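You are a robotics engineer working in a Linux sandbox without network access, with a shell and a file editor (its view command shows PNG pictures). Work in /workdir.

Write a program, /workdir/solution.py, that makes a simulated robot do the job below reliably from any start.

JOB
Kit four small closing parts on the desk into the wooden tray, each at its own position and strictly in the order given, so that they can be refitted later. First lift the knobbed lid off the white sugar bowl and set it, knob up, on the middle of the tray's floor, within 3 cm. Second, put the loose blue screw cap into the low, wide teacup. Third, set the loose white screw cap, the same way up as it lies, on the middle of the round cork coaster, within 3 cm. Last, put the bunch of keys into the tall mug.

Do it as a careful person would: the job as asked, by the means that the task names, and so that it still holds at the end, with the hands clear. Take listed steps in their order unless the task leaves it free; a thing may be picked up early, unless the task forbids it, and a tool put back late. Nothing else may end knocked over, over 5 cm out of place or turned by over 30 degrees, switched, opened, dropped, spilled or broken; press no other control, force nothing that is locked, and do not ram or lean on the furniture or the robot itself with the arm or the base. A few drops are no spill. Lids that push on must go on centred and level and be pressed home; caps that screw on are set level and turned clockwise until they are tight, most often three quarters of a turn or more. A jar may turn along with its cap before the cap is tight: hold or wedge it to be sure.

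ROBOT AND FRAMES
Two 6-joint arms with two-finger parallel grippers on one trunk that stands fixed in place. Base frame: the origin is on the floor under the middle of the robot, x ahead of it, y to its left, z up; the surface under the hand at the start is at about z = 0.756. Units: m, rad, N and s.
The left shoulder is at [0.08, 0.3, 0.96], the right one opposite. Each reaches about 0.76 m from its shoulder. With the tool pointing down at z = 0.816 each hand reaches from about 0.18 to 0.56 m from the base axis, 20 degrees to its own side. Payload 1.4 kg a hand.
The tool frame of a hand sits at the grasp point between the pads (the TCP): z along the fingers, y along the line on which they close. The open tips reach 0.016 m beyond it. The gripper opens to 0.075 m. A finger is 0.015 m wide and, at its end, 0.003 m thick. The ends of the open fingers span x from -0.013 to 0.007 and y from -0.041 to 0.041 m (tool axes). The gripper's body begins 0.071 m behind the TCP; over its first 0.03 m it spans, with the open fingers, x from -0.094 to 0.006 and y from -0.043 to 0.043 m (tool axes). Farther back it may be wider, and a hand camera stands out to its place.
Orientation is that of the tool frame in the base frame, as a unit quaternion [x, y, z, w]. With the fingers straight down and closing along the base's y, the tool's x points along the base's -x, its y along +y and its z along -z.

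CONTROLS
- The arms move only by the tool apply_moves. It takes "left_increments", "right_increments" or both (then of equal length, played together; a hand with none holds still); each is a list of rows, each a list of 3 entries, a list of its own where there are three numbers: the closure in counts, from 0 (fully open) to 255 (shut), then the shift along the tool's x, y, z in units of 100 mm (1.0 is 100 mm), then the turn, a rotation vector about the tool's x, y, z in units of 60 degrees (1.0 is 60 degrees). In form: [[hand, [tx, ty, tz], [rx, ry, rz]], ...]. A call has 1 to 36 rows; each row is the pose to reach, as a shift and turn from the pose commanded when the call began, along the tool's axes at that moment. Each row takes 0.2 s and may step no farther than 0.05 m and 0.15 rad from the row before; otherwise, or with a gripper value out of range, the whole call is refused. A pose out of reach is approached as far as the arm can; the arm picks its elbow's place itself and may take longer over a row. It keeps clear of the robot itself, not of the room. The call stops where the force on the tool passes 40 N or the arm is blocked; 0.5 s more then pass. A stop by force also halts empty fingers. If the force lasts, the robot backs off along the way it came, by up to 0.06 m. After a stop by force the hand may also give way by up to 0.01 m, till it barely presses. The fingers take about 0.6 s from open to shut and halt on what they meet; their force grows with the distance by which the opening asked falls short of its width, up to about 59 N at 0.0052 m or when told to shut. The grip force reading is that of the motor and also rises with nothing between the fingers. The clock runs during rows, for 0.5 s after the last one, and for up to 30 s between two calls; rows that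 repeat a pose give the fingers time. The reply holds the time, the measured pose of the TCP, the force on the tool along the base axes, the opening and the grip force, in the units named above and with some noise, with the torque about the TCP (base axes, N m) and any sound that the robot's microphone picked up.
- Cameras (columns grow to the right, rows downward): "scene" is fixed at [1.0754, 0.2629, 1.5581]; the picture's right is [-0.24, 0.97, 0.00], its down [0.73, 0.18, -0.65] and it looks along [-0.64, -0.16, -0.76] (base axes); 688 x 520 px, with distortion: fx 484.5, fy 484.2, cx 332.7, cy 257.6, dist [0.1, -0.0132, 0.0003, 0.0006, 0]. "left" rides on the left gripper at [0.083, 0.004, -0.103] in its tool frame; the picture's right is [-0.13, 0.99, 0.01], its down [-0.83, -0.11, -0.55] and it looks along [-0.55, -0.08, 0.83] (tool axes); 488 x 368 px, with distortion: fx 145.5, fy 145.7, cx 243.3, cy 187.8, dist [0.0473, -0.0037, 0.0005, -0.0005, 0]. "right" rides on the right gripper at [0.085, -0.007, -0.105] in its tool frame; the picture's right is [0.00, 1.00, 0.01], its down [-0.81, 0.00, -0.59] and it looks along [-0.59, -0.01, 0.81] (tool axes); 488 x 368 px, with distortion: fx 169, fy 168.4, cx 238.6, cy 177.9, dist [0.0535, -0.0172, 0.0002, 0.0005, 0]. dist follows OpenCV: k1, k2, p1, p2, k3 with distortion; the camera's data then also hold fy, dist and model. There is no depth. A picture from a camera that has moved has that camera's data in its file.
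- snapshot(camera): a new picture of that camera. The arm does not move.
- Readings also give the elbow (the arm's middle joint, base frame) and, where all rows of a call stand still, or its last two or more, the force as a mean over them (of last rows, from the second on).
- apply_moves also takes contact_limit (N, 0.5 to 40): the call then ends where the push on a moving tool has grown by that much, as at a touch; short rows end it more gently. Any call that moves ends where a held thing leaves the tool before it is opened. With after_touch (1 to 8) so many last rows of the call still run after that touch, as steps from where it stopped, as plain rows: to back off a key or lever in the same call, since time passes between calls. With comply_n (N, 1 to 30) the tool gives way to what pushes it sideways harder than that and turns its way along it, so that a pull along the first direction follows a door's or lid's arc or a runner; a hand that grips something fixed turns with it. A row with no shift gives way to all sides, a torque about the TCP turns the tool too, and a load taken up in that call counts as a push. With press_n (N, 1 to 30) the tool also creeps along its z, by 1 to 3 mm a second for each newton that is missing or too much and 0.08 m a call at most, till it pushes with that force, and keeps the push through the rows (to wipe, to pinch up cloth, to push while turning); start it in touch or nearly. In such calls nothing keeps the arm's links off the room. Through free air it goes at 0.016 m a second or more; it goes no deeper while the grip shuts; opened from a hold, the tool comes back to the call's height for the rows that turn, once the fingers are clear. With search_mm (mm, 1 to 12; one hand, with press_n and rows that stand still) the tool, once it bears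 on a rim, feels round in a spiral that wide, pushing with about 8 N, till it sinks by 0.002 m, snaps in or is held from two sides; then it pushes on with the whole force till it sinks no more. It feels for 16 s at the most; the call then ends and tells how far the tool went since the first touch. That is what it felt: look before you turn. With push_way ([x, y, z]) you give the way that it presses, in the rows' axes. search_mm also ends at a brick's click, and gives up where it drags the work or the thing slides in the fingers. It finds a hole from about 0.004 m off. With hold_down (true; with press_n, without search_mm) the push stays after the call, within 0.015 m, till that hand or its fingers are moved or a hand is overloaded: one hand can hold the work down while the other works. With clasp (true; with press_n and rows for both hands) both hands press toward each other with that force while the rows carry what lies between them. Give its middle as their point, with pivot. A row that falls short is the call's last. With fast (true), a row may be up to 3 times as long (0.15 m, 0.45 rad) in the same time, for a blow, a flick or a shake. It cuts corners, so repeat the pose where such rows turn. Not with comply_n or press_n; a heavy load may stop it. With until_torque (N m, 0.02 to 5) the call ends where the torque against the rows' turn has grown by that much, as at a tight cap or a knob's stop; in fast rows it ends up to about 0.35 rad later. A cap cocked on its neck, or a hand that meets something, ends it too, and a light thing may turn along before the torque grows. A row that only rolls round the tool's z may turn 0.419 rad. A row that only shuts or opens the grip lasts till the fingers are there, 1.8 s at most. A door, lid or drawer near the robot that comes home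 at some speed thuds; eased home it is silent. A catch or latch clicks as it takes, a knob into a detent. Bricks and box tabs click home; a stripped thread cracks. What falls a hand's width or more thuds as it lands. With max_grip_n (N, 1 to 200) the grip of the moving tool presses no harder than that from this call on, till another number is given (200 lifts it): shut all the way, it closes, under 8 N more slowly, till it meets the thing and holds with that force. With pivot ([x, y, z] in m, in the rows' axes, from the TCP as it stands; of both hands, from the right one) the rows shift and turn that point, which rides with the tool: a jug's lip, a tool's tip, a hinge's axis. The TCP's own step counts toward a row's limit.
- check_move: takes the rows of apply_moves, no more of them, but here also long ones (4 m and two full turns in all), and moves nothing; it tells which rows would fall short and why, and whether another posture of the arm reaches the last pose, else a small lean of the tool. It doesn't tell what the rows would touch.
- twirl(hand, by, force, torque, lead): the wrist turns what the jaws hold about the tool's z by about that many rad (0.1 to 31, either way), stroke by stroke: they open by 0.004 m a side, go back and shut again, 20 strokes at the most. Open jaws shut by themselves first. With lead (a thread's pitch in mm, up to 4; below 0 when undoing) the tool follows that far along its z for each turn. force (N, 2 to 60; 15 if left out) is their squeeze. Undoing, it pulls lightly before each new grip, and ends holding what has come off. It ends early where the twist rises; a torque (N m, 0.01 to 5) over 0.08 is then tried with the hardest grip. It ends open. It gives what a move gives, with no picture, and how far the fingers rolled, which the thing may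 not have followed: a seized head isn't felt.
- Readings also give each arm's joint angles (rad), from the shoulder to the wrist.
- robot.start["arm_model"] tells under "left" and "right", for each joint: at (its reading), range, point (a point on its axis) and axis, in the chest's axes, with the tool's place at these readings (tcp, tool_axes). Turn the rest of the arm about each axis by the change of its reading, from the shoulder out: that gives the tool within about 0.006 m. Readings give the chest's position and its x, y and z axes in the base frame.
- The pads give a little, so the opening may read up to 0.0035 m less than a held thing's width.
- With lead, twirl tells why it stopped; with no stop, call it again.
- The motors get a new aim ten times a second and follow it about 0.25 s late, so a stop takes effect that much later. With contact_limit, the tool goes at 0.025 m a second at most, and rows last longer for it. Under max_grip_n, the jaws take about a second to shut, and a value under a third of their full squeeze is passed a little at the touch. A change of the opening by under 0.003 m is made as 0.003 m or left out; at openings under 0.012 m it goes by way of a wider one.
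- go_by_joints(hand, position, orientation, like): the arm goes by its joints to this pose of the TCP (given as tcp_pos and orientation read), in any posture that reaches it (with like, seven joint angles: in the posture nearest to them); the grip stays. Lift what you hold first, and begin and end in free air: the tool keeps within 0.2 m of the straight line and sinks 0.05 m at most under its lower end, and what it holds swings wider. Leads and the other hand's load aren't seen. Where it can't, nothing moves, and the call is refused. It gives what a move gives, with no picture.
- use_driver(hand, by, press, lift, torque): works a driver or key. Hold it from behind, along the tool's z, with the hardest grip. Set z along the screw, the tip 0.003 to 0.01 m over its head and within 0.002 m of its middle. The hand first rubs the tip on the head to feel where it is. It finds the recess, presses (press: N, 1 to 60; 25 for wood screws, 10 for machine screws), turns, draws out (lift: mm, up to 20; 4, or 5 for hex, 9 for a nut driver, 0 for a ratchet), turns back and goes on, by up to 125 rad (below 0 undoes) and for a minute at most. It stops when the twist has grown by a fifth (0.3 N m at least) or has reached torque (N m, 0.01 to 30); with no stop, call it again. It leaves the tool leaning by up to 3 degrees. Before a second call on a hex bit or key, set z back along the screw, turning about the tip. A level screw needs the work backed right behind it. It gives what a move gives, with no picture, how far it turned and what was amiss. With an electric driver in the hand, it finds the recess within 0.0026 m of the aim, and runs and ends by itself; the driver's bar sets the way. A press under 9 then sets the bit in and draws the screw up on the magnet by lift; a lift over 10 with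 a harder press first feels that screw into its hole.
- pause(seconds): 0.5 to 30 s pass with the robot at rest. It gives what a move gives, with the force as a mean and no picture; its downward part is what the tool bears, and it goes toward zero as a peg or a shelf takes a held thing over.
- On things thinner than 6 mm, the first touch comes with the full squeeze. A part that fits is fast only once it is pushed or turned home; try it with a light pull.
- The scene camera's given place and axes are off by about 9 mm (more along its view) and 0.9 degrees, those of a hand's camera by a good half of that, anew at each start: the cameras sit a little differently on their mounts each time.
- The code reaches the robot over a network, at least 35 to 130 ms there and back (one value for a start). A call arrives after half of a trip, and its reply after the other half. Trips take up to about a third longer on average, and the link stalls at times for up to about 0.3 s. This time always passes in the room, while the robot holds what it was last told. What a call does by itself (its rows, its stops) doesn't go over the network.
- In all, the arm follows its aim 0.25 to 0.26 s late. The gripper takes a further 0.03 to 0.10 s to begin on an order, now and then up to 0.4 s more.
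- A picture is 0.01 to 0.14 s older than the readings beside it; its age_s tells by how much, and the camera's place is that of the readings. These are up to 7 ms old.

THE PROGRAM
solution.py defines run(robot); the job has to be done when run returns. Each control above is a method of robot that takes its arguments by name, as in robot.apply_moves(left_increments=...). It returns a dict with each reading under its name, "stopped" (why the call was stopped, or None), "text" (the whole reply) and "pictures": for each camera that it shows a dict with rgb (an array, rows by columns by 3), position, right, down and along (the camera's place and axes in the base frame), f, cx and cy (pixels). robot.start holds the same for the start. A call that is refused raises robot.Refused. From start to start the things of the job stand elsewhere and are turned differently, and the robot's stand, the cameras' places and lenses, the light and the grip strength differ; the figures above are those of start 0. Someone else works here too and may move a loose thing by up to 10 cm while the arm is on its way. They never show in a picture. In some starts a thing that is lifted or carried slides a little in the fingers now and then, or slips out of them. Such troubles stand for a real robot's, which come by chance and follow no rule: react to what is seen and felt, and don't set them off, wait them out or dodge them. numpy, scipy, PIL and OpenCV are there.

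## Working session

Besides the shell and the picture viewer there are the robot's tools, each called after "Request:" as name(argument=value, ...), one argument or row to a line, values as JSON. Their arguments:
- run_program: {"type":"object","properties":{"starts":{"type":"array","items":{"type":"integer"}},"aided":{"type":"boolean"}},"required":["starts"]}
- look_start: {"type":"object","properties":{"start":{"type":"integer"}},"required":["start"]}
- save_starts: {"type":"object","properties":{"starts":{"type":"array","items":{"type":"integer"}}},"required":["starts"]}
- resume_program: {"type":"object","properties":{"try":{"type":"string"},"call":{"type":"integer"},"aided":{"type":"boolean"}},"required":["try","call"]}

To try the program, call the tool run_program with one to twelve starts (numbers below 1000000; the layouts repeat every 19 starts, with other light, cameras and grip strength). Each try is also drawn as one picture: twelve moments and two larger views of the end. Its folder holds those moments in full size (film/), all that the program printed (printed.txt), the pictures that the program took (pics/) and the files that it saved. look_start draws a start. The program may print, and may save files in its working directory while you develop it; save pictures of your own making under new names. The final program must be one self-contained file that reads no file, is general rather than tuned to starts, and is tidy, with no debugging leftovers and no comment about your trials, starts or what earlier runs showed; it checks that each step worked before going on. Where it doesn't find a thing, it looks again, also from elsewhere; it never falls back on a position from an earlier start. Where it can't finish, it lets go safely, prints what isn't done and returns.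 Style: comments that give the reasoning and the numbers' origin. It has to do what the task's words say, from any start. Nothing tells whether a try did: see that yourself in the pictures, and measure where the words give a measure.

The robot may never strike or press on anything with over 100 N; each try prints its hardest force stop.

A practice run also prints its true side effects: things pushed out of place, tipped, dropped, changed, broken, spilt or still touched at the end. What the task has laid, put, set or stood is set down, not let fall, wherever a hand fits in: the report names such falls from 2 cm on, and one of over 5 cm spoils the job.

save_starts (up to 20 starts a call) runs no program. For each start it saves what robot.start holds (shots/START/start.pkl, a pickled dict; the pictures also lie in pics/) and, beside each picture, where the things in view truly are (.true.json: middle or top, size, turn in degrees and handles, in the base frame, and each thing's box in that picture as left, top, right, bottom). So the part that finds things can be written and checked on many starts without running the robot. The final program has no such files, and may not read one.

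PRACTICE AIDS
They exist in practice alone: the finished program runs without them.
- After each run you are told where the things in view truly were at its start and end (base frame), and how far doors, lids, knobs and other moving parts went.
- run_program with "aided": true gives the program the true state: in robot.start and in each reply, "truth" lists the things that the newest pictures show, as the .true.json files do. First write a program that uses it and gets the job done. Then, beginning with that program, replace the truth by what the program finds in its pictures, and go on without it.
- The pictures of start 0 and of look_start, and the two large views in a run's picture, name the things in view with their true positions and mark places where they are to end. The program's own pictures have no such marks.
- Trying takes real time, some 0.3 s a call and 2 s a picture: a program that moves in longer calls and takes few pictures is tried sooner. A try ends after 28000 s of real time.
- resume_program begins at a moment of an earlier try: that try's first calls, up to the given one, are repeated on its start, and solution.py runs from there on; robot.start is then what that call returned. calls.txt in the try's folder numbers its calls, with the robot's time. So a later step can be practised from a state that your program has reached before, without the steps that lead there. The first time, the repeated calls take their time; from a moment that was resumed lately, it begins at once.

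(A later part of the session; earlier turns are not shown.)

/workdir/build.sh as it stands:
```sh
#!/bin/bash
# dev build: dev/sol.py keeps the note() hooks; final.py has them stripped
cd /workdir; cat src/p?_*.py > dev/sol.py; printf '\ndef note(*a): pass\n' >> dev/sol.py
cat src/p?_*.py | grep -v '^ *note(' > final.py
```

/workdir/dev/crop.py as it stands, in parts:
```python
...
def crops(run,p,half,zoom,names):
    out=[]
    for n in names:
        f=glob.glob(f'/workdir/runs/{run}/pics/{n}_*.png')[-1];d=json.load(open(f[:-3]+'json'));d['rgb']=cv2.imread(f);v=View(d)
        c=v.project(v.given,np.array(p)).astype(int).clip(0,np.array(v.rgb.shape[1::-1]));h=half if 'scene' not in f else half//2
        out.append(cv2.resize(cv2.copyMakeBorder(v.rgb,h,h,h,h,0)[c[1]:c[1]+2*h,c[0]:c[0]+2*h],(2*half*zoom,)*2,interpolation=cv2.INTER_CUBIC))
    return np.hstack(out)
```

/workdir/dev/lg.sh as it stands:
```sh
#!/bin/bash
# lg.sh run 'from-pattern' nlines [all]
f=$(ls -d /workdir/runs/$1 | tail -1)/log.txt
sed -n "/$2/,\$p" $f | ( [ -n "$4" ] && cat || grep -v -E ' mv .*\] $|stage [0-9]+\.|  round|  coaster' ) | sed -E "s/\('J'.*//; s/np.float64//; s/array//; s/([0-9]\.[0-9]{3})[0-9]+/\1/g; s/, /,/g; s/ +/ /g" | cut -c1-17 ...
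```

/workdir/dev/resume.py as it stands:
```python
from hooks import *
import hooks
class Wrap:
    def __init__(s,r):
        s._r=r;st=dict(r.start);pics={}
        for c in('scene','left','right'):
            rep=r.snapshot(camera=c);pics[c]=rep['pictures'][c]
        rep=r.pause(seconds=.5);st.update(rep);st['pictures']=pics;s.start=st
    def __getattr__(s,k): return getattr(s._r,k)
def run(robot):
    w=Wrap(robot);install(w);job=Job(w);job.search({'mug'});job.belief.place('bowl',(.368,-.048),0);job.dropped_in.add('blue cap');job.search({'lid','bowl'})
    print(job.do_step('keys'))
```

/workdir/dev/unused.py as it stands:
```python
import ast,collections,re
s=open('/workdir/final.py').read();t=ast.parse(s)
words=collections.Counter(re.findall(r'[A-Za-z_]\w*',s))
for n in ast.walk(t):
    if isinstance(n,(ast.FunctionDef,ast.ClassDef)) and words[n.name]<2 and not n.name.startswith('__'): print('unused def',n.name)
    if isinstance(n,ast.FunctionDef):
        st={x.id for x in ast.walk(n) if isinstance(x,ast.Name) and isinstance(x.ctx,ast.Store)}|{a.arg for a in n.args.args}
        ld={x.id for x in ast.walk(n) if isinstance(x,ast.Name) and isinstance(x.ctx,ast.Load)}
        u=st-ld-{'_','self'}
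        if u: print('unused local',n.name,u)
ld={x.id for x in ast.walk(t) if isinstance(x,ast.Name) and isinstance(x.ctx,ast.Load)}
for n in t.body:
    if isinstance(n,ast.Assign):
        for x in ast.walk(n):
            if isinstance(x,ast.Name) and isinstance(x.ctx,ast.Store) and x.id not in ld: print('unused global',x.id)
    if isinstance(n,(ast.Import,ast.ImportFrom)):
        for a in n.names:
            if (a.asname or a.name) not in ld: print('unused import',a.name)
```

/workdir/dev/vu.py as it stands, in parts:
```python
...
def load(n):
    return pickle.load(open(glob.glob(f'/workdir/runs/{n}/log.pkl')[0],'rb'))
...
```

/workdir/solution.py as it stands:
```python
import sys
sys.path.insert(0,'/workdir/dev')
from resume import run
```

View /workdir/v/ring2.png

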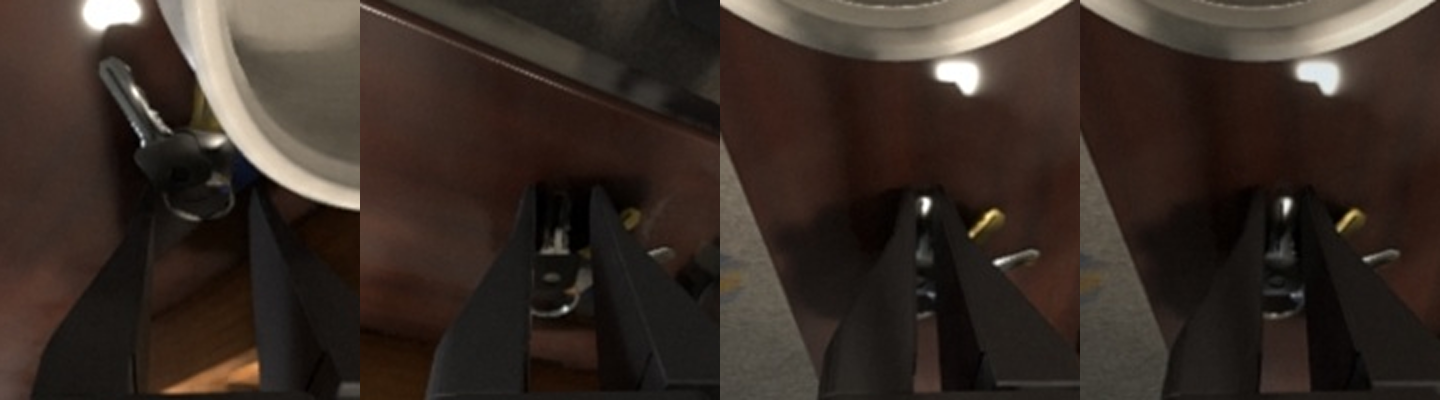

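```bash
cd /workdir && dev/lg.sh 036_start139 'VIEW 8 ' 30 all | cut -c1-200
```

```text
 63 VIEW 8 right miss seen ke li tr desk [765.8] {'keys': [431.7,-85.4,0.0]} 
 64 mv r 1 t220.8 at [447.8,-86.9,813.3] lag [6.0,-21.3,5.3,5.3,1.2,7.2] gap 0.039 F [2.1,1.6,-1.7] 
 65 mv r 1 t221.7 at [451.9,-85.4,818.3] lag [7.7,-28.3,3.8,6.4,0.9,9.4] gap 0.036 F [-1.5,-0.5,-2.3] 
 66 mv r 1 t222.5 at [453.0,-85.7,820.6] lag [9.6,-29.2,4.5,6.5,0.8,9.3] gap 0.036 F [1.7,1.3,-1.8] 
 66 stage 37.2 [0.1,-0.0,-0.1]
 67 mv r 1 t223.3 at [457.9,-82.7,816.8] lag [-4.7,-6.0,2.7,1.6,-2.2,-2.1] gap 0.036 F [1.8,1.4,-0.1] 
 67 mv r 1 t224.2 at [454.5,-85.1,809.7] lag [-11.8,7.7,2.2,0.1,-2.8,-6.4] gap 0.036 F [-1.4,-1.1,2.2] 
 68 mv r 1 t225.1 at [450.8,-86.9,802.0] lag [-8.4,-1.4,3.0,2.4,-1.6,-3.1] gap 0.036 F [-2.6,-0.5,0.4] 
 68 stage 22.0 [2.3,1.2,3.3]
 69 mv r 1 t225.9 at [453.8,-85.0,798.0] lag [-10.2,-0.0,1.2,1.6,-2.3,-6.8] gap 0.036 F [0.1,0.3,1.7] 
 70 mv r 1 t226.8 at [454.1,-85.0,794.9] lag [-12.1,1.4,1.4,0.6,-3.1,-7.3] gap 0.036 F [2.5,1.9,1.2] 
 70 stage 11.0 [-1.0,-0.7,-0.6]
 71 mv r 1 t227.7 at [452.3,-85.8,788.0] lag [-13.8,2.8,-0.4,1.3,-3.0,-7.0] gap 0.036 F [-0.5,0.2,2.8] 
 71 stage 5.0 [0.8,0.1,0.3]
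 72 mv r 1 t228.5 at [452.4,-86.0,787.0] lag [-13.8,2.8,-0.4,1.2,-2.8,-11.0] gap 0.036 F [-0.3,0.7,3.3] 
 72 mv r 1 t229.3 at [452.2,-85.9,786.3] lag [-13.7,2.1,-1.9,2.1,-2.6,-14.0] gap 0.036 F [-7.0,-2.9,5.0] 
 72 stage 0 [0.9,0.2,-3.0]
 72 DOWN keys lean 10 head -12 at [450.1,-88.1,784.9] desk [765.8]
 76 mv r 4 t232.3 at [456.4,-82.2,786.6] lag [-23.3,12.8,0.9,-2.1,-6.3,-14.3] gap 0.000 F [3.6,1.4,5.7] 
 77 mv r 2 t233.5 at [457.5,-82.1,786.1] lag [-24.7,21.0,0.7,-3.2,-6.4,-13.8] gap 0.012 F [1.8,1.4,3.7] 
 79 mv r 7 t235.6 at [451.9,-83.7,825.1] lag [10.3,-22.9,1.3,5.6,1.6,9.0] gap 0.012 F [-0.2,-0.6,-2.0] 
 83 mv r 17 t239.6 at [279.2,-299.2,1020.4] lag [-0.3,-19.3,2.0,0.8,-0.8,-0.4] gap 0.012 F [3.1,2.0,3.2] 
 84 coaster 0.435 [0.463 0.098 ] 2.5
 85 keys 0.625 [([ 0.430,-0.110]),(3.595)]
 85 VIEW 9 scene miss seen bo co ke li mu te tr wh desk [765.8] 
 85 off keys 0.328
 98 GRIP keys ('right',3.09,215,'lean 0 head 61 at [423.2,-142.9,780.8]',19.0) STOP lean 0 head -55 at [439.5,-124.4,780.8]
 111 mv r 12 t257.1 at [423.2,-140.8,830.0] lag [-6.1,-8.6,14.6,4.7,1.2,-3.5] gap 0.050 F [-7.4,-4.2,1.5] 
 112 VIEW 10 scene miss seen li mu te tr wh desk [765.8] {} 
 114 keys 0.559 [([ 0.429,-0.110]),(3.595)]
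```

```bash
cd /workdir && rm dev/SNAP && grep -n '.\{101,\}' final.py; python3 dev/unused.py; cd dev && (timeout 570 python3 e13.py 0 2 > /tmp/p0.txt 2>&1 & timeout 570 python3 e13.py 1 2 > /tmp/p1.txt 2>&1; wait); cat /tmp/p0.txt /tmp/p1.txt
```

```text
20 L1 ['white cap'] {} {'tray': 0.63, 'coaster': 0.66, 'keys': 0.65}
921 L9 ['keys'] {} {'tray': 0.63, 'coaster': 0.77, 'keys': 0.37}
68 L11 ['white cap'] {} {'tray': 0.61, 'coaster': 0.89, 'keys': 0.65}
70 L13 ['keys'] {} {'tray': 0.62, 'coaster': 0.81, 'keys': 0.4}
918 L6 ['lid'] {} {'tray': 0.56, 'coaster': 0.83, 'keys': 0.69}
```

```bash
cd /workdir && ./build.sh && cp final.py solution.py && python3 -c "import solution" && cp -r src src_bak5
```

```text
(no output)
```

Request:
run_program(
  starts=[141,142,143,144,145,146,147,148,149,150,151,152],
)

```text
start 141: the program ran to its end; ended at 222 s after 168 calls; force stops 0; side effects: none; picture: runs/037_start141/film.png
truly, at the start (base frame, m): sugar bowl lid middle [0.526, 0.143, 0.829], turned 36.0 degrees; wooden tray middle [0.594, -0.097, 0.784], turned -142.0 degrees; bottle cap middle [0.335, -0.012, 0.76], turned 123.0 degrees; teacup middle [0.464, -0.158, 0.793], turned 128.0 degrees; bottle cap middle [0.623, 0.219, 0.76], turned 132.0 degrees; coaster middle [0.661, 0.045, 0.765], turned 128.0 degrees; bunch of keys middle [0.447, 0.082, 0.757], turned -176.0 degrees; mug middle [0.729, -0.057, 0.81], turned 128.0 degrees; crumpled tissue middle [0.39, -0.287, 0.766]; used glass middle [0.442, -0.401, 0.803], turned 87.0 degrees; sugar bowl middle [0.526, 0.143, 0.786], turned 114.0 degrees; crumpled tissue middle [0.337, -0.479, 0.764]; leftover water bottle middle [0.467, -0.532, 0.86], turned -131.0 degrees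; bottle cap middle [0.467, -0.532, 0.963], turned -131.0 degrees; empty water bottle middle [0.387, -0.613, 0.86], turned -146.0 degrees; crumpled tissue middle [0.157, -0.482, 0.765]
truly, at the end (base frame, m): sugar bowl lid middle [0.592, -0.096, 0.78], turned 69.0 degrees; wooden tray middle [0.594, -0.097, 0.784], turned -142.0 degrees; bottle cap middle [0.477, -0.167, 0.776], turned 77.0 degrees; teacup middle [0.464, -0.158, 0.793], turned 128.0 degrees; bottle cap middle [0.652, 0.048, 0.775], turned 147.0 degrees; coaster middle [0.661, 0.045, 0.765], turned 128.0 degrees; bunch of keys middle [0.736, -0.064, 0.8], turned -89.0 degrees; mug middle [0.729, -0.057, 0.81], turned 128.0 degrees; crumpled tissue middle [0.39, -0.287, 0.766]; used glass middle [0.442, -0.401, 0.803], turned 87.0 degrees; bottle cap middle [0.467, -0.532, 0.963], turned -131.0 degrees; crumpled tissue middle [0.337, -0.479, 0.764]; crumpled tissue middle [0.157, -0.482, 0.765]; leftover water bottle middle [0.467, -0.532, 0.86], turned -131.0 degrees; empty water bottle middle [0.387, -0.613, 0.86], turned -146.0 degrees; sugar bowl middle [0.524, 0.141, 0.786], turned 114.0 degrees
truly, parts that move: desk left drawer slides from 0 (shut) to 350 (open) mm: 0 at the start, 0 to 0 on the way, 0 at the end
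All four parts are kitted.

start 142: the program ran to its end; ended at 223 s after 162 calls; force stops 0; side effects: none; picture: runs/037_start142/film.png
truly, at the start (base frame, m): sugar bowl lid middle [0.507, 0.164, 0.833], turned 178.0 degrees; wooden tray middle [0.57, -0.068, 0.788], turned -142.0 degrees; bottle cap middle [0.328, 0.014, 0.764], turned 127.0 degrees; teacup middle [0.44, -0.13, 0.797], turned 128.0 degrees; bottle cap middle [0.6, 0.253, 0.764], turned 126.0 degrees; coaster middle [0.636, 0.073, 0.769], turned 128.0 degrees; bunch of keys middle [0.423, 0.111, 0.761], turned 90.0 degrees; mug middle [0.704, -0.029, 0.814], turned 128.0 degrees; crumpled tissue middle [0.367, -0.259, 0.77]; used glass middle [0.425, -0.393, 0.807], turned 134.0 degrees; sugar bowl middle [0.507, 0.164, 0.79], turned 125.0 degrees; leftover water bottle middle [0.463, -0.493, 0.864], turned -137.0 degrees; crumpled tissue middle [0.314, -0.452, 0.768]; bottle cap middle [0.463, -0.493, 0.967], turned -137.0 degrees; empty drink can middle [0.557, -0.555, 0.819], turned -134.0 degrees; empty water bottle middle [0.396, -0.697, 0.864], turned -64.0 degrees
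truly, at the end (base frame, m): sugar bowl lid middle [0.57, -0.071, 0.784], turned 174.0 degrees; wooden tray middle [0.57, -0.068, 0.788], turned -142.0 degrees; bottle cap middle [0.448, -0.141, 0.78], turned 66.0 degrees; teacup middle [0.441, -0.131, 0.797], turned 125.0 degrees; bottle cap middle [0.635, 0.075, 0.779], turned 87.0 degrees; coaster middle [0.636, 0.073, 0.769], turned 128.0 degrees; bunch of keys middle [0.711, -0.037, 0.798], turned 14.0 degrees; mug middle [0.704, -0.029, 0.814], turned 128.0 degrees; crumpled tissue middle [0.367, -0.259, 0.77]; bottle cap middle [0.463, -0.493, 0.967], turned -137.0 degrees; used glass middle [0.425, -0.393, 0.807], turned 134.0 degrees; crumpled tissue middle [0.314, -0.452, 0.768]; leftover water bottle middle [0.463, -0.493, 0.864], turned -137.0 degrees; crumpled tissue middle [0.134, -0.455, 0.768]; sugar bowl middle [0.505, 0.164, 0.79], turned 125.0 degrees; empty drink can middle [0.557, -0.555, 0.819], turned -134.0 degrees
truly, parts that move: desk left drawer slides from 0 (shut) to 350 (open) mm: 0 at the start, 0 to 0 on the way, 0 at the end; kettle lid turns from 0 (shut) to 82 (open) degrees: -0 at the start, -0 to -0 on the way, -0 at the end
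All four parts are kitted.

start 143: the program ran to its end; ended at 324 s after 226 calls; force stops 0; side effects: none; picture: runs/037_start143/film.png
truly, at the start (base frame, m): sugar bowl lid middle [0.388, 0.005, 0.828], turned 71.0 degrees; wooden tray middle [0.607, 0.109, 0.783], turned -43.0 degrees; bottle cap middle [0.572, -0.147, 0.759], turned -133.0 degrees; teacup middle [0.688, -0.009, 0.792], turned -133.0 degrees; bottle cap middle [0.285, 0.092, 0.759], turned -134.0 degrees; coaster middle [0.456, 0.152, 0.764], turned -133.0 degrees; bunch of keys middle [0.455, -0.083, 0.755], turned -7.0 degrees; mug middle [0.546, 0.235, 0.809], turned -133.0 degrees; teaspoon middle [0.35, 0.327, 0.759], turned -156.0 degrees; blue cleaning cloth middle [0.288, 0.449, 0.763], its own corners [[0.29, 0.546, 0.755], [0.281, 0.542, 0.761], [0.262, 0.546, 0.762], [0.292, 0.544, 0.77]], 29% lying open; sugar bowl middle [0.388, 0.005, 0.785], turned -152.0 degrees; kettle lid middle [0.498, 0.589, 0.967], turned to -0.0 degrees (shut 0.0, open 82.0); kettle middle [0.478, 0.608, 0.866], turned 137.0 degrees; kettle base middle [0.501, 0.587, 0.764], turned 137.0 degrees; desk left drawer middle [0.173, 0.374, 0.65], slid to 0.0 (shut 0.0, open 0.35); kettle switch middle [0.525, 0.696, 0.79], turned to 0.0 degrees (shut 0.0, open 14.0)
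truly, at the end (base frame, m): sugar bowl lid middle [0.608, 0.111, 0.779], turned 114.0 degrees; wooden tray middle [0.608, 0.109, 0.783], turned -42.0 degrees; bottle cap middle [0.701, 0.004, 0.775], turned -110.0 degrees; teacup middle [0.689, -0.009, 0.792], turned -132.0 degrees; bottle cap middle [0.452, 0.156, 0.774], turned -126.0 degrees; coaster middle [0.457, 0.152, 0.764], turned -132.0 degrees; bunch of keys middle [0.553, 0.253, 0.793], turned 21.0 degrees; mug middle [0.547, 0.236, 0.809], turned -132.0 degrees; teaspoon middle [0.35, 0.327, 0.759], turned -156.0 degrees; blue cleaning cloth middle [0.288, 0.449, 0.763], its own corners [[0.29, 0.546, 0.755], [0.281, 0.542, 0.761], [0.262, 0.546, 0.762], [0.292, 0.544, 0.77]], 29% lying open; sponge middle [0.197, 0.538, 0.768]; kettle lid middle [0.498, 0.589, 0.967], turned to -0.0 degrees (shut 0.0, open 82.0); desk left drawer middle [0.173, 0.374, 0.65], slid to 0.0 (shut 0.0, open 0.35); sugar bowl middle [0.387, 0.006, 0.785], turned -153.0 degrees; kettle middle [0.478, 0.608, 0.866], turned 137.0 degrees; spray bottle trigger middle [0.104, 0.691, 0.977], turned to -0.0 degrees (shut 0.0, open 20.0)
truly, parts that move: kettle lid turns from 0 (shut) to 82 (open) degrees: -0 at the start, -0 to -0 on the way, -0 at the end; desk left drawer slides from 0 (shut) to 350 (open) mm: 0 at the start, 0 to 0 on the way, 0 at the end; kettle switch turns from 0 (shut) to 14 (open) degrees: 0 at the start, 0 to 0 on the way, 0 at the end; spray bottle trigger turns from 0 (shut) to 20 (open) degrees: -0 at the start, -0 to -0 on the way, -0 at the end
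Setback: the right arm was stopped: stopped in row 4 (right hand): the held thing left the tool; the commanded pose is now the measured one.
All four parts are kitted.

start 144: the program ran to its end; ended at 228 s after 162 calls; force stops 0; side effects: none; picture: runs/037_start144/film.png
truly, at the start (base frame, m): sugar bowl lid middle [0.362, -0.054, 0.841], turned 4.0 degrees; wooden tray middle [0.599, 0.034, 0.796], turned -48.0 degrees; bottle cap middle [0.524, -0.22, 0.772], turned -141.0 degrees; teacup middle [0.669, -0.092, 0.805], turned -138.0 degrees; bottle cap middle [0.291, 0.044, 0.772], turned -133.0 degrees; coaster middle [0.454, 0.092, 0.777], turned -138.0 degrees; bunch of keys middle [0.454, -0.163, 0.768], turned -136.0 degrees; mug middle [0.552, 0.166, 0.821], turned -138.0 degrees; teaspoon middle [0.404, 0.331, 0.772], turned -131.0 degrees; blue cleaning cloth middle [0.316, 0.404, 0.776], its own corners [[0.328, 0.501, 0.768], [0.319, 0.497, 0.774], [0.3, 0.503, 0.775], [0.33, 0.498, 0.783]], 29% lying open; sugar bowl middle [0.362, -0.054, 0.797], turned -156.0 degrees; kettle middle [0.521, 0.544, 0.879], turned 132.0 degrees; kettle lid middle [0.539, 0.523, 0.98], turned to -0.0 degrees (shut 0.0, open 82.0); kettle base middle [0.542, 0.52, 0.776], turned 132.0 degrees; sponge middle [0.224, 0.52, 0.781]; desk left drawer middle [0.195, 0.341, 0.663], slid to 0.0 (shut 0.0, open 0.35)
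truly, at the end (base frame, m): sugar bowl lid middle [0.599, 0.034, 0.792], turned 50.0 degrees; wooden tray middle [0.599, 0.034, 0.796], turned -48.0 degrees; bottle cap middle [0.682, -0.083, 0.788], turned -131.0 degrees; teacup middle [0.669, -0.092, 0.805], turned -138.0 degrees; bottle cap middle [0.45, 0.092, 0.787], turned -129.0 degrees; coaster middle [0.454, 0.092, 0.777], turned -138.0 degrees; bunch of keys middle [0.561, 0.181, 0.804], turned 8.0 degrees; mug middle [0.552, 0.166, 0.821], turned -138.0 degrees; blue cleaning cloth middle [0.316, 0.404, 0.776], its own corners [[0.328, 0.501, 0.768], [0.319, 0.497, 0.774], [0.3, 0.503, 0.775], [0.33, 0.498, 0.783]], 29% lying open; teaspoon middle [0.404, 0.331, 0.772], turned -131.0 degrees; sponge middle [0.224, 0.52, 0.781]; sugar bowl middle [0.361, -0.053, 0.797], turned -156.0 degrees; kettle lid middle [0.539, 0.523, 0.98], turned to -0.0 degrees (shut 0.0, open 82.0); desk left drawer middle [0.195, 0.341, 0.663], slid to 0.0 (shut 0.0, open 0.35); kettle middle [0.521, 0.544, 0.879], turned 132.0 degrees; spray bottle trigger middle [0.091, 0.65, 0.99], turned to -0.0 degrees (shut 0.0, open 20.0)
truly, parts that move: kettle lid turns from 0 (shut) to 82 (open) degrees: -0 at the start, -0 to -0 on the way, -0 at the end; desk left drawer slides from 0 (shut) to 350 (open) mm: 0 at the start, 0 to 0 on the way, 0 at the end; spray bottle trigger turns from 0 (shut) to 20 (open) degrees: -0 at the start, -0 to -0 on the way, -0 at the end
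All four parts are kitted.

start 145: the program ran to its end; ended at 233 s after 175 calls; force stops 0; side effects: none; picture: runs/037_start145/film.png
truly, at the start (base frame, m): sugar bowl lid middle [0.517, 0.297, 0.845], turned -49.0 degrees; wooden tray middle [0.627, 0.062, 0.8], turned -130.0 degrees; bottle cap middle [0.37, 0.09, 0.776], turned 143.0 degrees; teacup middle [0.513, -0.025, 0.809], turned 140.0 degrees; bottle cap middle [0.609, 0.373, 0.776], turned 136.0 degrees; coaster middle [0.662, 0.215, 0.781], turned 140.0 degrees; bunch of keys middle [0.398, 0.165, 0.772], turned 3.0 degrees; mug middle [0.75, 0.129, 0.825], turned 140.0 degrees; crumpled tissue middle [0.458, -0.366, 0.78]; used glass middle [0.542, -0.275, 0.819], turned -168.0 degrees; crumpled tissue middle [0.468, -0.167, 0.782]; crumpled tissue middle [0.282, -0.407, 0.78]; leftover water bottle middle [0.606, -0.373, 0.875], turned -116.0 degrees; bottle cap middle [0.606, -0.373, 0.978], turned -116.0 degrees; crumpled tissue middle [0.323, -0.592, 0.78]; empty drink can middle [0.72, -0.402, 0.825], turned -165.0 degrees
truly, at the end (base frame, m): sugar bowl lid middle [0.628, 0.061, 0.796], turned -72.0 degrees; wooden tray middle [0.627, 0.062, 0.8], turned -130.0 degrees; bottle cap middle [0.525, -0.032, 0.792], turned 113.0 degrees; teacup middle [0.513, -0.026, 0.809], turned 141.0 degrees; bottle cap middle [0.664, 0.216, 0.791], turned 157.0 degrees; coaster middle [0.662, 0.215, 0.781], turned 140.0 degrees; bunch of keys middle [0.768, 0.12, 0.817], turned -15.0 degrees; mug middle [0.75, 0.129, 0.825], turned 140.0 degrees; crumpled tissue middle [0.282, -0.407, 0.78]; crumpled tissue middle [0.458, -0.366, 0.78]; sugar bowl middle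 [0.514, 0.298, 0.801], turned 160.0 degrees; crumpled tissue middle [0.468, -0.167, 0.782]; bottle cap middle [0.606, -0.373, 0.978], turned -116.0 degrees; used glass middle [0.542, -0.275, 0.819], turned -168.0 degrees; leftover water bottle middle [0.606, -0.373, 0.875], turned -116.0 degrees; crumpled tissue middle [0.323, -0.592, 0.78]
truly, parts that move: desk right drawer slides from 0 (shut) to 350 (open) mm: 0 at the start, 0 to 0 on the way, 0 at the end; desk left drawer slides from 0 (shut) to 350 (open) mm: 0 at the start, 0 to 0 on the way, 0 at the end; kettle lid turns from 0 (shut) to 82 (open) degrees: -0 at the start, -0 to -0 on the way, -0 at the end
All four parts are kitted.

start 146: the program ran to its end; ended at 261 s after 197 calls; force stops 0; side effects: none; picture: runs/037_start146/film.png
truly, at the start (base frame, m): sugar bowl lid middle [0.522, 0.194, 0.845], turned 159.0 degrees; wooden tray middle [0.609, -0.037, 0.8], turned -137.0 degrees; bottle cap middle [0.357, 0.013, 0.776], turned 138.0 degrees; teacup middle [0.484, -0.109, 0.809], turned 133.0 degrees; bottle cap middle [0.627, 0.275, 0.776], turned 138.0 degrees; coaster middle [0.663, 0.11, 0.781], turned 133.0 degrees; bunch of keys middle [0.443, 0.133, 0.773], turned 156.0 degrees; mug middle [0.739, 0.014, 0.826], turned 133.0 degrees; crumpled tissue middle [0.421, -0.243, 0.782]; used glass middle [0.48, -0.355, 0.819], turned -175.0 degrees; crumpled tissue middle [0.385, -0.439, 0.78]; sugar bowl middle [0.522, 0.194, 0.802], turned 132.0 degrees; leftover water bottle middle [0.523, -0.476, 0.876], turned -125.0 degrees; bottle cap middle [0.523, -0.476, 0.979], turned -125.0 degrees; empty water bottle middle [0.479, -0.596, 0.876], turned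 150.0 degrees; empty drink can middle [0.651, -0.511, 0.824], turned 177.0 degrees
truly, at the end (base frame, m): sugar bowl lid middle [0.604, -0.034, 0.796], turned 140.0 degrees; wooden tray middle [0.609, -0.037, 0.8], turned -137.0 degrees; bottle cap middle [0.493, -0.117, 0.792], turned 94.0 degrees; teacup middle [0.485, -0.109, 0.809], turned 132.0 degrees; bottle cap middle [0.664, 0.111, 0.791], turned 99.0 degrees; coaster middle [0.663, 0.11, 0.781], turned 133.0 degrees; bunch of keys middle [0.748, 0.005, 0.81], turned -33.0 degrees; mug middle [0.739, 0.014, 0.826], turned 133.0 degrees; crumpled tissue middle [0.421, -0.243, 0.782]; crumpled tissue middle [0.205, -0.457, 0.781]; crumpled tissue middle [0.385, -0.439, 0.78]; used glass middle [0.48, -0.355, 0.819], turned -175.0 degrees; bottle cap middle [0.523, -0.476, 0.979], turned -125.0 degrees; leftover water bottle middle [0.523, -0.476, 0.876], turned -125.0 degrees; sugar bowl middle [0.521, 0.195, 0.802], turned 134.0 degrees; empty water bottle middle [0.479, -0.596, 0.876], turned 150.0 degrees
truly, parts that move: desk left drawer slides from 0 (shut) to 350 (open) mm: 0 at the start, 0 to 0 on the way, 0 at the end
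All four parts are kitted.

start 147: the program ran to its end; ended at 300 s after 194 calls; force stops 0; side effects: none; picture: runs/037_start147/film.png
truly, at the start (base frame, m): sugar bowl lid middle [0.556, 0.151, 0.843], turned 123.0 degrees; wooden tray middle [0.616, -0.084, 0.798], turned -139.0 degrees; bottle cap middle [0.354, -0.006, 0.774], turned 135.0 degrees; teacup middle [0.489, -0.151, 0.807], turned 131.0 degrees; bottle cap middle [0.633, 0.222, 0.774], turned 125.0 degrees; coaster middle [0.676, 0.06, 0.779], turned 131.0 degrees; bunch of keys middle [0.434, 0.065, 0.77], turned 0.0 degrees; mug middle [0.748, -0.039, 0.823], turned 131.0 degrees; crumpled tissue middle [0.42, -0.283, 0.78]; used glass middle [0.473, -0.405, 0.817], turned 117.0 degrees; crumpled tissue middle [0.376, -0.477, 0.778]; sugar bowl middle [0.556, 0.151, 0.799], turned 125.0 degrees; leftover water bottle middle [0.513, -0.513, 0.873], turned -134.0 degrees; bottle cap middle [0.513, -0.513, 0.976], turned -134.0 degrees; crumpled tissue middle [0.196, -0.488, 0.778]; empty water bottle middle [0.458, -0.633, 0.873], turned 30.0 degrees
truly, at the end (base frame, m): sugar bowl lid middle [0.618, -0.082, 0.794], turned 155.0 degrees; wooden tray middle [0.616, -0.084, 0.798], turned -139.0 degrees; teacup middle [0.489, -0.151, 0.807], turned 131.0 degrees; bottle cap middle [0.67, 0.057, 0.789], turned 164.0 degrees; coaster middle [0.676, 0.06, 0.779], turned 131.0 degrees; mug middle [0.749, -0.039, 0.823], turned 131.0 degrees; crumpled tissue middle [0.42, -0.283, 0.78]; used glass middle [0.473, -0.405, 0.817], turned 117.0 degrees; crumpled tissue middle [0.196, -0.488, 0.778]; crumpled tissue middle [0.376, -0.477, 0.778]; bottle cap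 middle [0.513, -0.513, 0.976], turned -134.0 degrees; leftover water bottle middle [0.513, -0.513, 0.873], turned -134.0 degrees; sugar bowl middle [0.555, 0.151, 0.799], turned 125.0 degrees; empty water bottle middle [0.458, -0.633, 0.873], turned 30.0 degrees; crumpled tissue middle [0.204, -0.677, 0.778]
truly, parts that move: desk left drawer slides from 0 (shut) to 350 (open) mm: 0 at the start, 0 to 0 on the way, 0 at the end; kettle lid turns from 0 (shut) to 82 (open) degrees: -0 at the start, -0 to -0 on the way, -0 at the end
All four parts are kitted.

start 148: the program ran to its end; ended at 290 s after 201 calls; force stops 0; side effects: none; picture: runs/037_start148/film.png
truly, at the start (base frame, m): sugar bowl lid middle [0.484, 0.233, 0.83], turned 26.0 degrees; wooden tray middle [0.577, -0.014, 0.785], turned -137.0 degrees; bottle cap middle [0.329, 0.041, 0.761], turned 131.0 degrees; teacup middle [0.453, -0.085, 0.794], turned 133.0 degrees; bottle cap middle [0.601, 0.294, 0.761], turned 127.0 degrees; coaster middle [0.633, 0.133, 0.766], turned 133.0 degrees; bunch of keys middle [0.369, 0.151, 0.758], turned 173.0 degrees; mug middle [0.708, 0.036, 0.811], turned 133.0 degrees; used glass middle [0.452, -0.34, 0.804], turned -170.0 degrees; crumpled tissue middle [0.389, -0.219, 0.767]; sugar bowl middle [0.484, 0.233, 0.787], turned 140.0 degrees; crumpled tissue middle [0.352, -0.415, 0.765]; leftover water bottle middle [0.502, -0.46, 0.861], turned -130.0 degrees; bottle cap middle [0.502, -0.46, 0.964], turned -130.0 degrees; crumpled tissue middle [0.172, -0.432, 0.765]; empty drink can middle [0.615, -0.506, 0.809], turned -124.0 degrees
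truly, at the end (base frame, m): sugar bowl lid middle [0.577, -0.013, 0.781], turned 1.0 degrees; wooden tray middle [0.577, -0.014, 0.785], turned -137.0 degrees; bottle cap middle [0.461, -0.096, 0.777], turned 74.0 degrees; teacup middle [0.453, -0.085, 0.794], turned 131.0 degrees; bottle cap middle [0.633, 0.131, 0.776], turned 132.0 degrees; coaster middle [0.633, 0.133, 0.766], turned 133.0 degrees; bunch of keys middle [0.717, 0.028, 0.795], turned -28.0 degrees; mug middle [0.708, 0.036, 0.811], turned 133.0 degrees; bottle cap middle [0.502, -0.46, 0.964], turned -130.0 degrees; crumpled tissue middle [0.389, -0.219, 0.767]; used glass middle [0.452, -0.34, 0.804], turned -170.0 degrees; crumpled tissue middle [0.352, -0.415, 0.765]; crumpled tissue middle [0.172, -0.432, 0.765]; sugar bowl middle [0.483, 0.233, 0.787], turned 139.0 degrees; leftover water bottle middle [0.502, -0.46, 0.861], turned -130.0 degrees; crumpled tissue middle [0.188, -0.62, 0.766]
truly, parts that move: desk left drawer slides from 0 (shut) to 350 (open) mm: 0 at the start, 0 to 0 on the way, 0 at the end
All four parts are kitted.

start 149: the program ran to its end; ended at 282 s after 196 calls; force stops 0; side effects: none; picture: runs/037_start149/film.png
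truly, at the start (base frame, m): sugar bowl lid middle [0.503, 0.211, 0.827], turned -97.0 degrees; wooden tray middle [0.597, -0.009, 0.782], turned -133.0 degrees; bottle cap middle [0.337, 0.026, 0.758], turned 139.0 degrees; teacup middle [0.478, -0.09, 0.791], turned 137.0 degrees; bottle cap middle [0.584, 0.316, 0.758], turned 134.0 degrees; coaster middle [0.642, 0.141, 0.763], turned 137.0 degrees; bunch of keys middle [0.389, 0.143, 0.754], turned -58.0 degrees; mug middle [0.724, 0.05, 0.807], turned 137.0 degrees; crumpled tissue middle [0.424, -0.228, 0.764]; used glass middle [0.49, -0.344, 0.801], turned 120.0 degrees; sugar bowl middle [0.503, 0.211, 0.783], turned 125.0 degrees; crumpled tissue middle [0.401, -0.426, 0.762]; leftover water bottle middle [0.559, -0.462, 0.857], turned -124.0 degrees; bottle cap middle [0.559, -0.462, 0.96], turned -124.0 degrees; crumpled tissue middle [0.223, -0.456, 0.762]; empty water bottle middle [0.483, -0.556, 0.857], turned 118.0 degrees
truly, at the end (base frame, m): sugar bowl lid middle [0.598, -0.012, 0.778], turned -115.0 degrees; wooden tray middle [0.597, -0.009, 0.782], turned -133.0 degrees; teacup middle [0.478, -0.09, 0.791], turned 137.0 degrees; bottle cap middle [0.641, 0.139, 0.773], turned 133.0 degrees; coaster middle [0.642, 0.14, 0.763], turned 137.0 degrees; bunch of keys middle [0.735, 0.043, 0.79], turned -24.0 degrees; mug middle [0.724, 0.05, 0.807], turned 137.0 degrees; crumpled tissue middle [0.424, -0.228, 0.764]; crumpled tissue middle [0.223, -0.456, 0.762]; crumpled tissue middle [0.401, -0.426, 0.762]; used glass middle [0.49, -0.344, 0.801], turned 120.0 degrees; bottle cap middle [0.559, -0.462, 0.96], turned -124.0 degrees; sugar bowl middle [0.502, 0.212, 0.783], turned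 125.0 degrees; leftover water bottle middle [0.559, -0.462, 0.857], turned -124.0 degrees; empty water bottle middle [0.483, -0.556, 0.857], turned 118.0 degrees; crumpled tissue middle [0.252, -0.643, 0.762]
truly, parts that move: desk left drawer slides from 0 (shut) to 350 (open) mm: 0 at the start, 0 to 0 on the way, 0 at the end; kettle lid turns from 0 (shut) to 82 (open) degrees: -0 at the start, -0 to -0 on the way, -0 at the end
Setback: the left arm was stopped: stopped in row 5 (left hand): the held thing left the tool; the commanded pose is now the measured one.
All four parts are kitted.

start 150: the program ran to its end; ended at 218 s after 168 calls; force stops 0; side effects: none; picture: runs/037_start150/film.png
truly, at the start (base frame, m): sugar bowl lid middle [0.47, 0.268, 0.841], turned 17.0 degrees; wooden tray middle [0.591, 0.032, 0.796], turned -129.0 degrees; bottle cap middle [0.32, 0.053, 0.772], turned 140.0 degrees; teacup middle [0.478, -0.056, 0.805], turned 141.0 degrees; bottle cap middle [0.549, 0.348, 0.772], turned 142.0 degrees; coaster middle [0.626, 0.184, 0.777], turned 141.0 degrees; bunch of keys middle [0.369, 0.128, 0.768], turned -69.0 degrees; mug middle [0.714, 0.099, 0.821], turned 141.0 degrees; sugar bowl middle [0.47, 0.268, 0.797], turned 159.0 degrees; crumpled tissue middle [0.424, -0.398, 0.776]; crumpled tissue middle [0.434, -0.198, 0.778]; used glass middle [0.53, -0.313, 0.815], turned -168.0 degrees; leftover water bottle middle [0.578, -0.417, 0.871], turned -125.0 degrees; crumpled tissue middle [0.249, -0.439, 0.776]; bottle cap middle [0.578, -0.417, 0.974], turned -125.0 degrees; empty water bottle middle [0.533, -0.502, 0.871], turned 158.0 degrees
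truly, at the end (base frame, m): sugar bowl lid middle [0.594, 0.031, 0.792], turned -4.0 degrees; wooden tray middle [0.591, 0.032, 0.796], turned -129.0 degrees; bottle cap middle [0.491, -0.063, 0.788], turned 99.0 degrees; teacup middle [0.478, -0.056, 0.805], turned 140.0 degrees; bottle cap middle [0.628, 0.184, 0.787], turned 170.0 degrees; coaster middle [0.626, 0.185, 0.777], turned 141.0 degrees; bunch of keys middle [0.724, 0.093, 0.806], turned -28.0 degrees; mug middle [0.714, 0.099, 0.821], turned 141.0 degrees; crumpled tissue middle [0.249, -0.439, 0.776]; sugar bowl middle [0.469, 0.268, 0.797], turned 158.0 degrees; crumpled tissue middle [0.424, -0.398, 0.776]; crumpled tissue middle [0.434, -0.198, 0.778]; bottle cap middle [0.578, -0.417, 0.974], turned -125.0 degrees; used glass middle [0.53, -0.313, 0.815], turned -168.0 degrees; leftover water bottle middle [0.578, -0.417, 0.871], turned -125.0 degrees; empty water bottle middle [0.533, -0.502, 0.871], turned 158.0 degrees
truly, parts that move: desk left drawer slides from 0 (shut) to 350 (open) mm: 0 at the start, 0 to 0 on the way, 0 at the end; kettle lid turns from 0 (shut) to 82 (open) degrees: -0 at the start, -0 to -0 on the way, -0 at the end
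All four parts are kitted.

start 151: the program ran to its end; ended at 262 s after 182 calls; force stops 0; side effects: none; picture: runs/037_start151/film.png
truly, at the start (base frame, m): sugar bowl lid middle [0.466, 0.236, 0.84], turned -60.0 degrees; wooden tray middle [0.572, 0.003, 0.795], turned -135.0 degrees; bottle cap middle [0.3, 0.062, 0.771], turned 129.0 degrees; teacup middle [0.45, -0.073, 0.804], turned 135.0 degrees; bottle cap middle [0.57, 0.303, 0.771], turned 132.0 degrees; coaster middle [0.622, 0.151, 0.776], turned 135.0 degrees; bunch of keys middle [0.395, 0.13, 0.768], turned 155.0 degrees; mug middle [0.701, 0.058, 0.821], turned 135.0 degrees; used glass middle [0.468, -0.322, 0.814], turned 87.0 degrees; sugar bowl middle [0.466, 0.236, 0.797], turned 121.0 degrees; crumpled tissue middle [0.392, -0.21, 0.777]; crumpled tissue middle [0.362, -0.407, 0.775]; leftover water bottle middle [0.499, -0.453, 0.871], turned -120.0 degrees; bottle cap middle [0.499, -0.453, 0.974], turned -120.0 degrees; crumpled tissue middle [0.183, -0.431, 0.775]; empty drink can middle [0.634, -0.476, 0.822], turned -167.0 degrees
truly, at the end (base frame, m): sugar bowl lid middle [0.572, 0.002, 0.791], turned -84.0 degrees; wooden tray middle [0.572, 0.003, 0.795], turned -135.0 degrees; bottle cap middle [0.461, -0.081, 0.787], turned 102.0 degrees; teacup middle [0.45, -0.073, 0.804], turned 135.0 degrees; bottle cap middle [0.623, 0.15, 0.786], turned 133.0 degrees; coaster middle [0.622, 0.151, 0.776], turned 135.0 degrees; bunch of keys middle [0.715, 0.049, 0.813], turned 38.0 degrees; mug middle [0.701, 0.058, 0.821], turned 135.0 degrees; bottle cap middle [0.499, -0.453, 0.974], turned -120.0 degrees; crumpled tissue middle [0.392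, -0.21, 0.777]; crumpled tissue middle [0.362, -0.407, 0.775]; used glass middle [0.468, -0.322, 0.814], turned 87.0 degrees; crumpled tissue middle [0.183, -0.431, 0.775]; sugar bowl middle [0.465, 0.236, 0.797], turned 120.0 degrees; leftover water bottle middle [0.499, -0.453, 0.871], turned -120.0 degrees; empty water bottle middle [0.45, -0.602, 0.871], turned 177.0 degrees
truly, parts that move: kettle lid turns from 0 (shut) to 82 (open) degrees: -0 at the start, -0 to -0 on the way, -0 at the end
Setback: the fingers missed the keys.
All four parts are kitted.

start 152: the program ran to its end; ended at 232 s after 169 calls; force stops 0; side effects: none; picture: runs/037_start152/film.png
truly, at the start (base frame, m): sugar bowl lid middle [0.479, 0.268, 0.832], turned 44.0 degrees; wooden tray middle [0.593, 0.041, 0.787], turned -132.0 degrees; bottle cap middle [0.34, 0.068, 0.763], turned 143.0 degrees; teacup middle [0.477, -0.043, 0.796], turned 138.0 degrees; bottle cap middle [0.573, 0.34, 0.763], turned 136.0 degrees; coaster middle [0.634, 0.192, 0.768], turned 138.0 degrees; bunch of keys middle [0.362, 0.151, 0.759], turned 9.0 degrees; mug middle [0.718, 0.103, 0.812], turned 138.0 degrees; sugar bowl middle [0.479, 0.268, 0.788], turned 150.0 degrees; used glass middle [0.499, -0.287, 0.806], turned 170.0 degrees; crumpled tissue middle [0.409, -0.382, 0.767]; crumpled tissue middle [0.427, -0.183, 0.769]; leftover water bottle middle [0.544, -0.415, 0.862], turned -120.0 degrees; bottle cap middle [0.544, -0.415, 0.965], turned -120.0 degrees; crumpled tissue middle [0.232, -0.417, 0.767]; empty drink can middle [0.673, -0.431, 0.818], turned -94.0 degrees
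truly, at the end (base frame, m): sugar bowl lid middle [0.596, 0.039, 0.783], turned 18.0 degrees; wooden tray middle [0.593, 0.041, 0.787], turned -132.0 degrees; bottle cap middle [0.487, -0.052, 0.779], turned 64.0 degrees; teacup middle [0.477, -0.043, 0.796], turned 138.0 degrees; bottle cap middle [0.635, 0.192, 0.778], turned -177.0 degrees; coaster middle [0.634, 0.191, 0.768], turned 139.0 degrees; bunch of keys middle [0.729, 0.097, 0.795], turned -21.0 degrees; mug middle [0.718, 0.103, 0.812], turned 138.0 degrees; crumpled tissue middle [0.232, -0.417, 0.767]; bottle cap middle [0.544, -0.415, 0.965], turned -120.0 degrees; crumpled tissue middle [0.409, -0.382, 0.767]; sugar bowl middle [0.478, 0.268, 0.788], turned 151.0 degrees; crumpled tissue middle [0.427, -0.183, 0.769]; used glass middle [0.499, -0.287, 0.806], turned 170.0 degrees; leftover water bottle middle [0.544, -0.415, 0.862], turned -120.0 degrees; crumpled tissue middle [0.267, -0.602, 0.767]
All four parts are kitted.
```

```bash
cd /workdir && cat dev/crop.py; for s in 037_start147 037_start149 031_start140; do echo $s; ls runs/$s/pics/*.png | tail -14 | xargs -n1 basename | tr '\n' ' '; echo; done; python3 - <<'EOF'
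import json
for t in json.load(open('/workdir/shots/7/pics/000_scene.true.json'))['things']:
    if t['name'] in('teacup','mug'): print(t['name'],t['centre'])
EOF
```

```text
# crop.py run x,y,z half zoom name... : crops around a base-frame point, appended side by side
import sys,json,glob
from sol import *
def crops(run,p,half,zoom,names):
    out=[]
    for n in names:
        f=glob.glob(f'/workdir/runs/{run}/pics/{n}_*.png')[-1];d=json.load(open(f[:-3]+'json'));d['rgb']=cv2.imread(f);v=View(d)
        c=v.project(v.given,np.array(p)).astype(int).clip(0,np.array(v.rgb.shape[1::-1]));h=half if 'scene' not in f else half//2
        out.append(cv2.resize(cv2.copyMakeBorder(v.rgb,h,h,h,h,0)[c[1]:c[1]+2*h,c[0]:c[0]+2*h],(2*half*zoom,)*2,interpolation=cv2.INTER_CUBIC))
    return np.hstack(out)
037_start147
172_scene.png 173_right.png 189_scene.png 191_right.png 192_scene.png 196_left.png 201_right.png 206_left.png 210_right.png 214_right.png 216_scene.png 217_scene.png 219_right.png 221_scene.png 
037_start149
152_scene.png 154_scene.png 155_left.png 171_scene.png 174_scene.png 175_left.png 190_scene.png 191_left.png 210_scene.png 212_left.png 214_scene.png 215_scene.png 217_right.png 219_scene.png 
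031_start140
130_left.png 131_scene.png 149_scene.png 150_scene.png 153_left.png 156_scene.png 157_left.png 172_scene.png 173_left.png 188_scene.png 189_scene.png 190_scene.png 192_right.png 194_scene.png 
teacup [0.503, -0.118, 0.799]
mug [0.757, 0.007, 0.816]
```

```bash
cd /workdir/dev && python3 - <<'EOF'
from crop import *
a=crops('037_start147',(.749,-.039,.85),40,3,['172','189','191','192','214','216'])
b=np.hstack([crops('037_start147',(.489,-.151,.82),40,3,['217','219']),crops('037_start149',(.478,-.09,.80),40,3,['215','217']),crops('031_start140',(.503,-.118,.81),40,3,['190','192'])])
cv2.imwrite('/workdir/v/chk1.png',np.vstack([a,b]))
EOF
```

```text
(no output)
```

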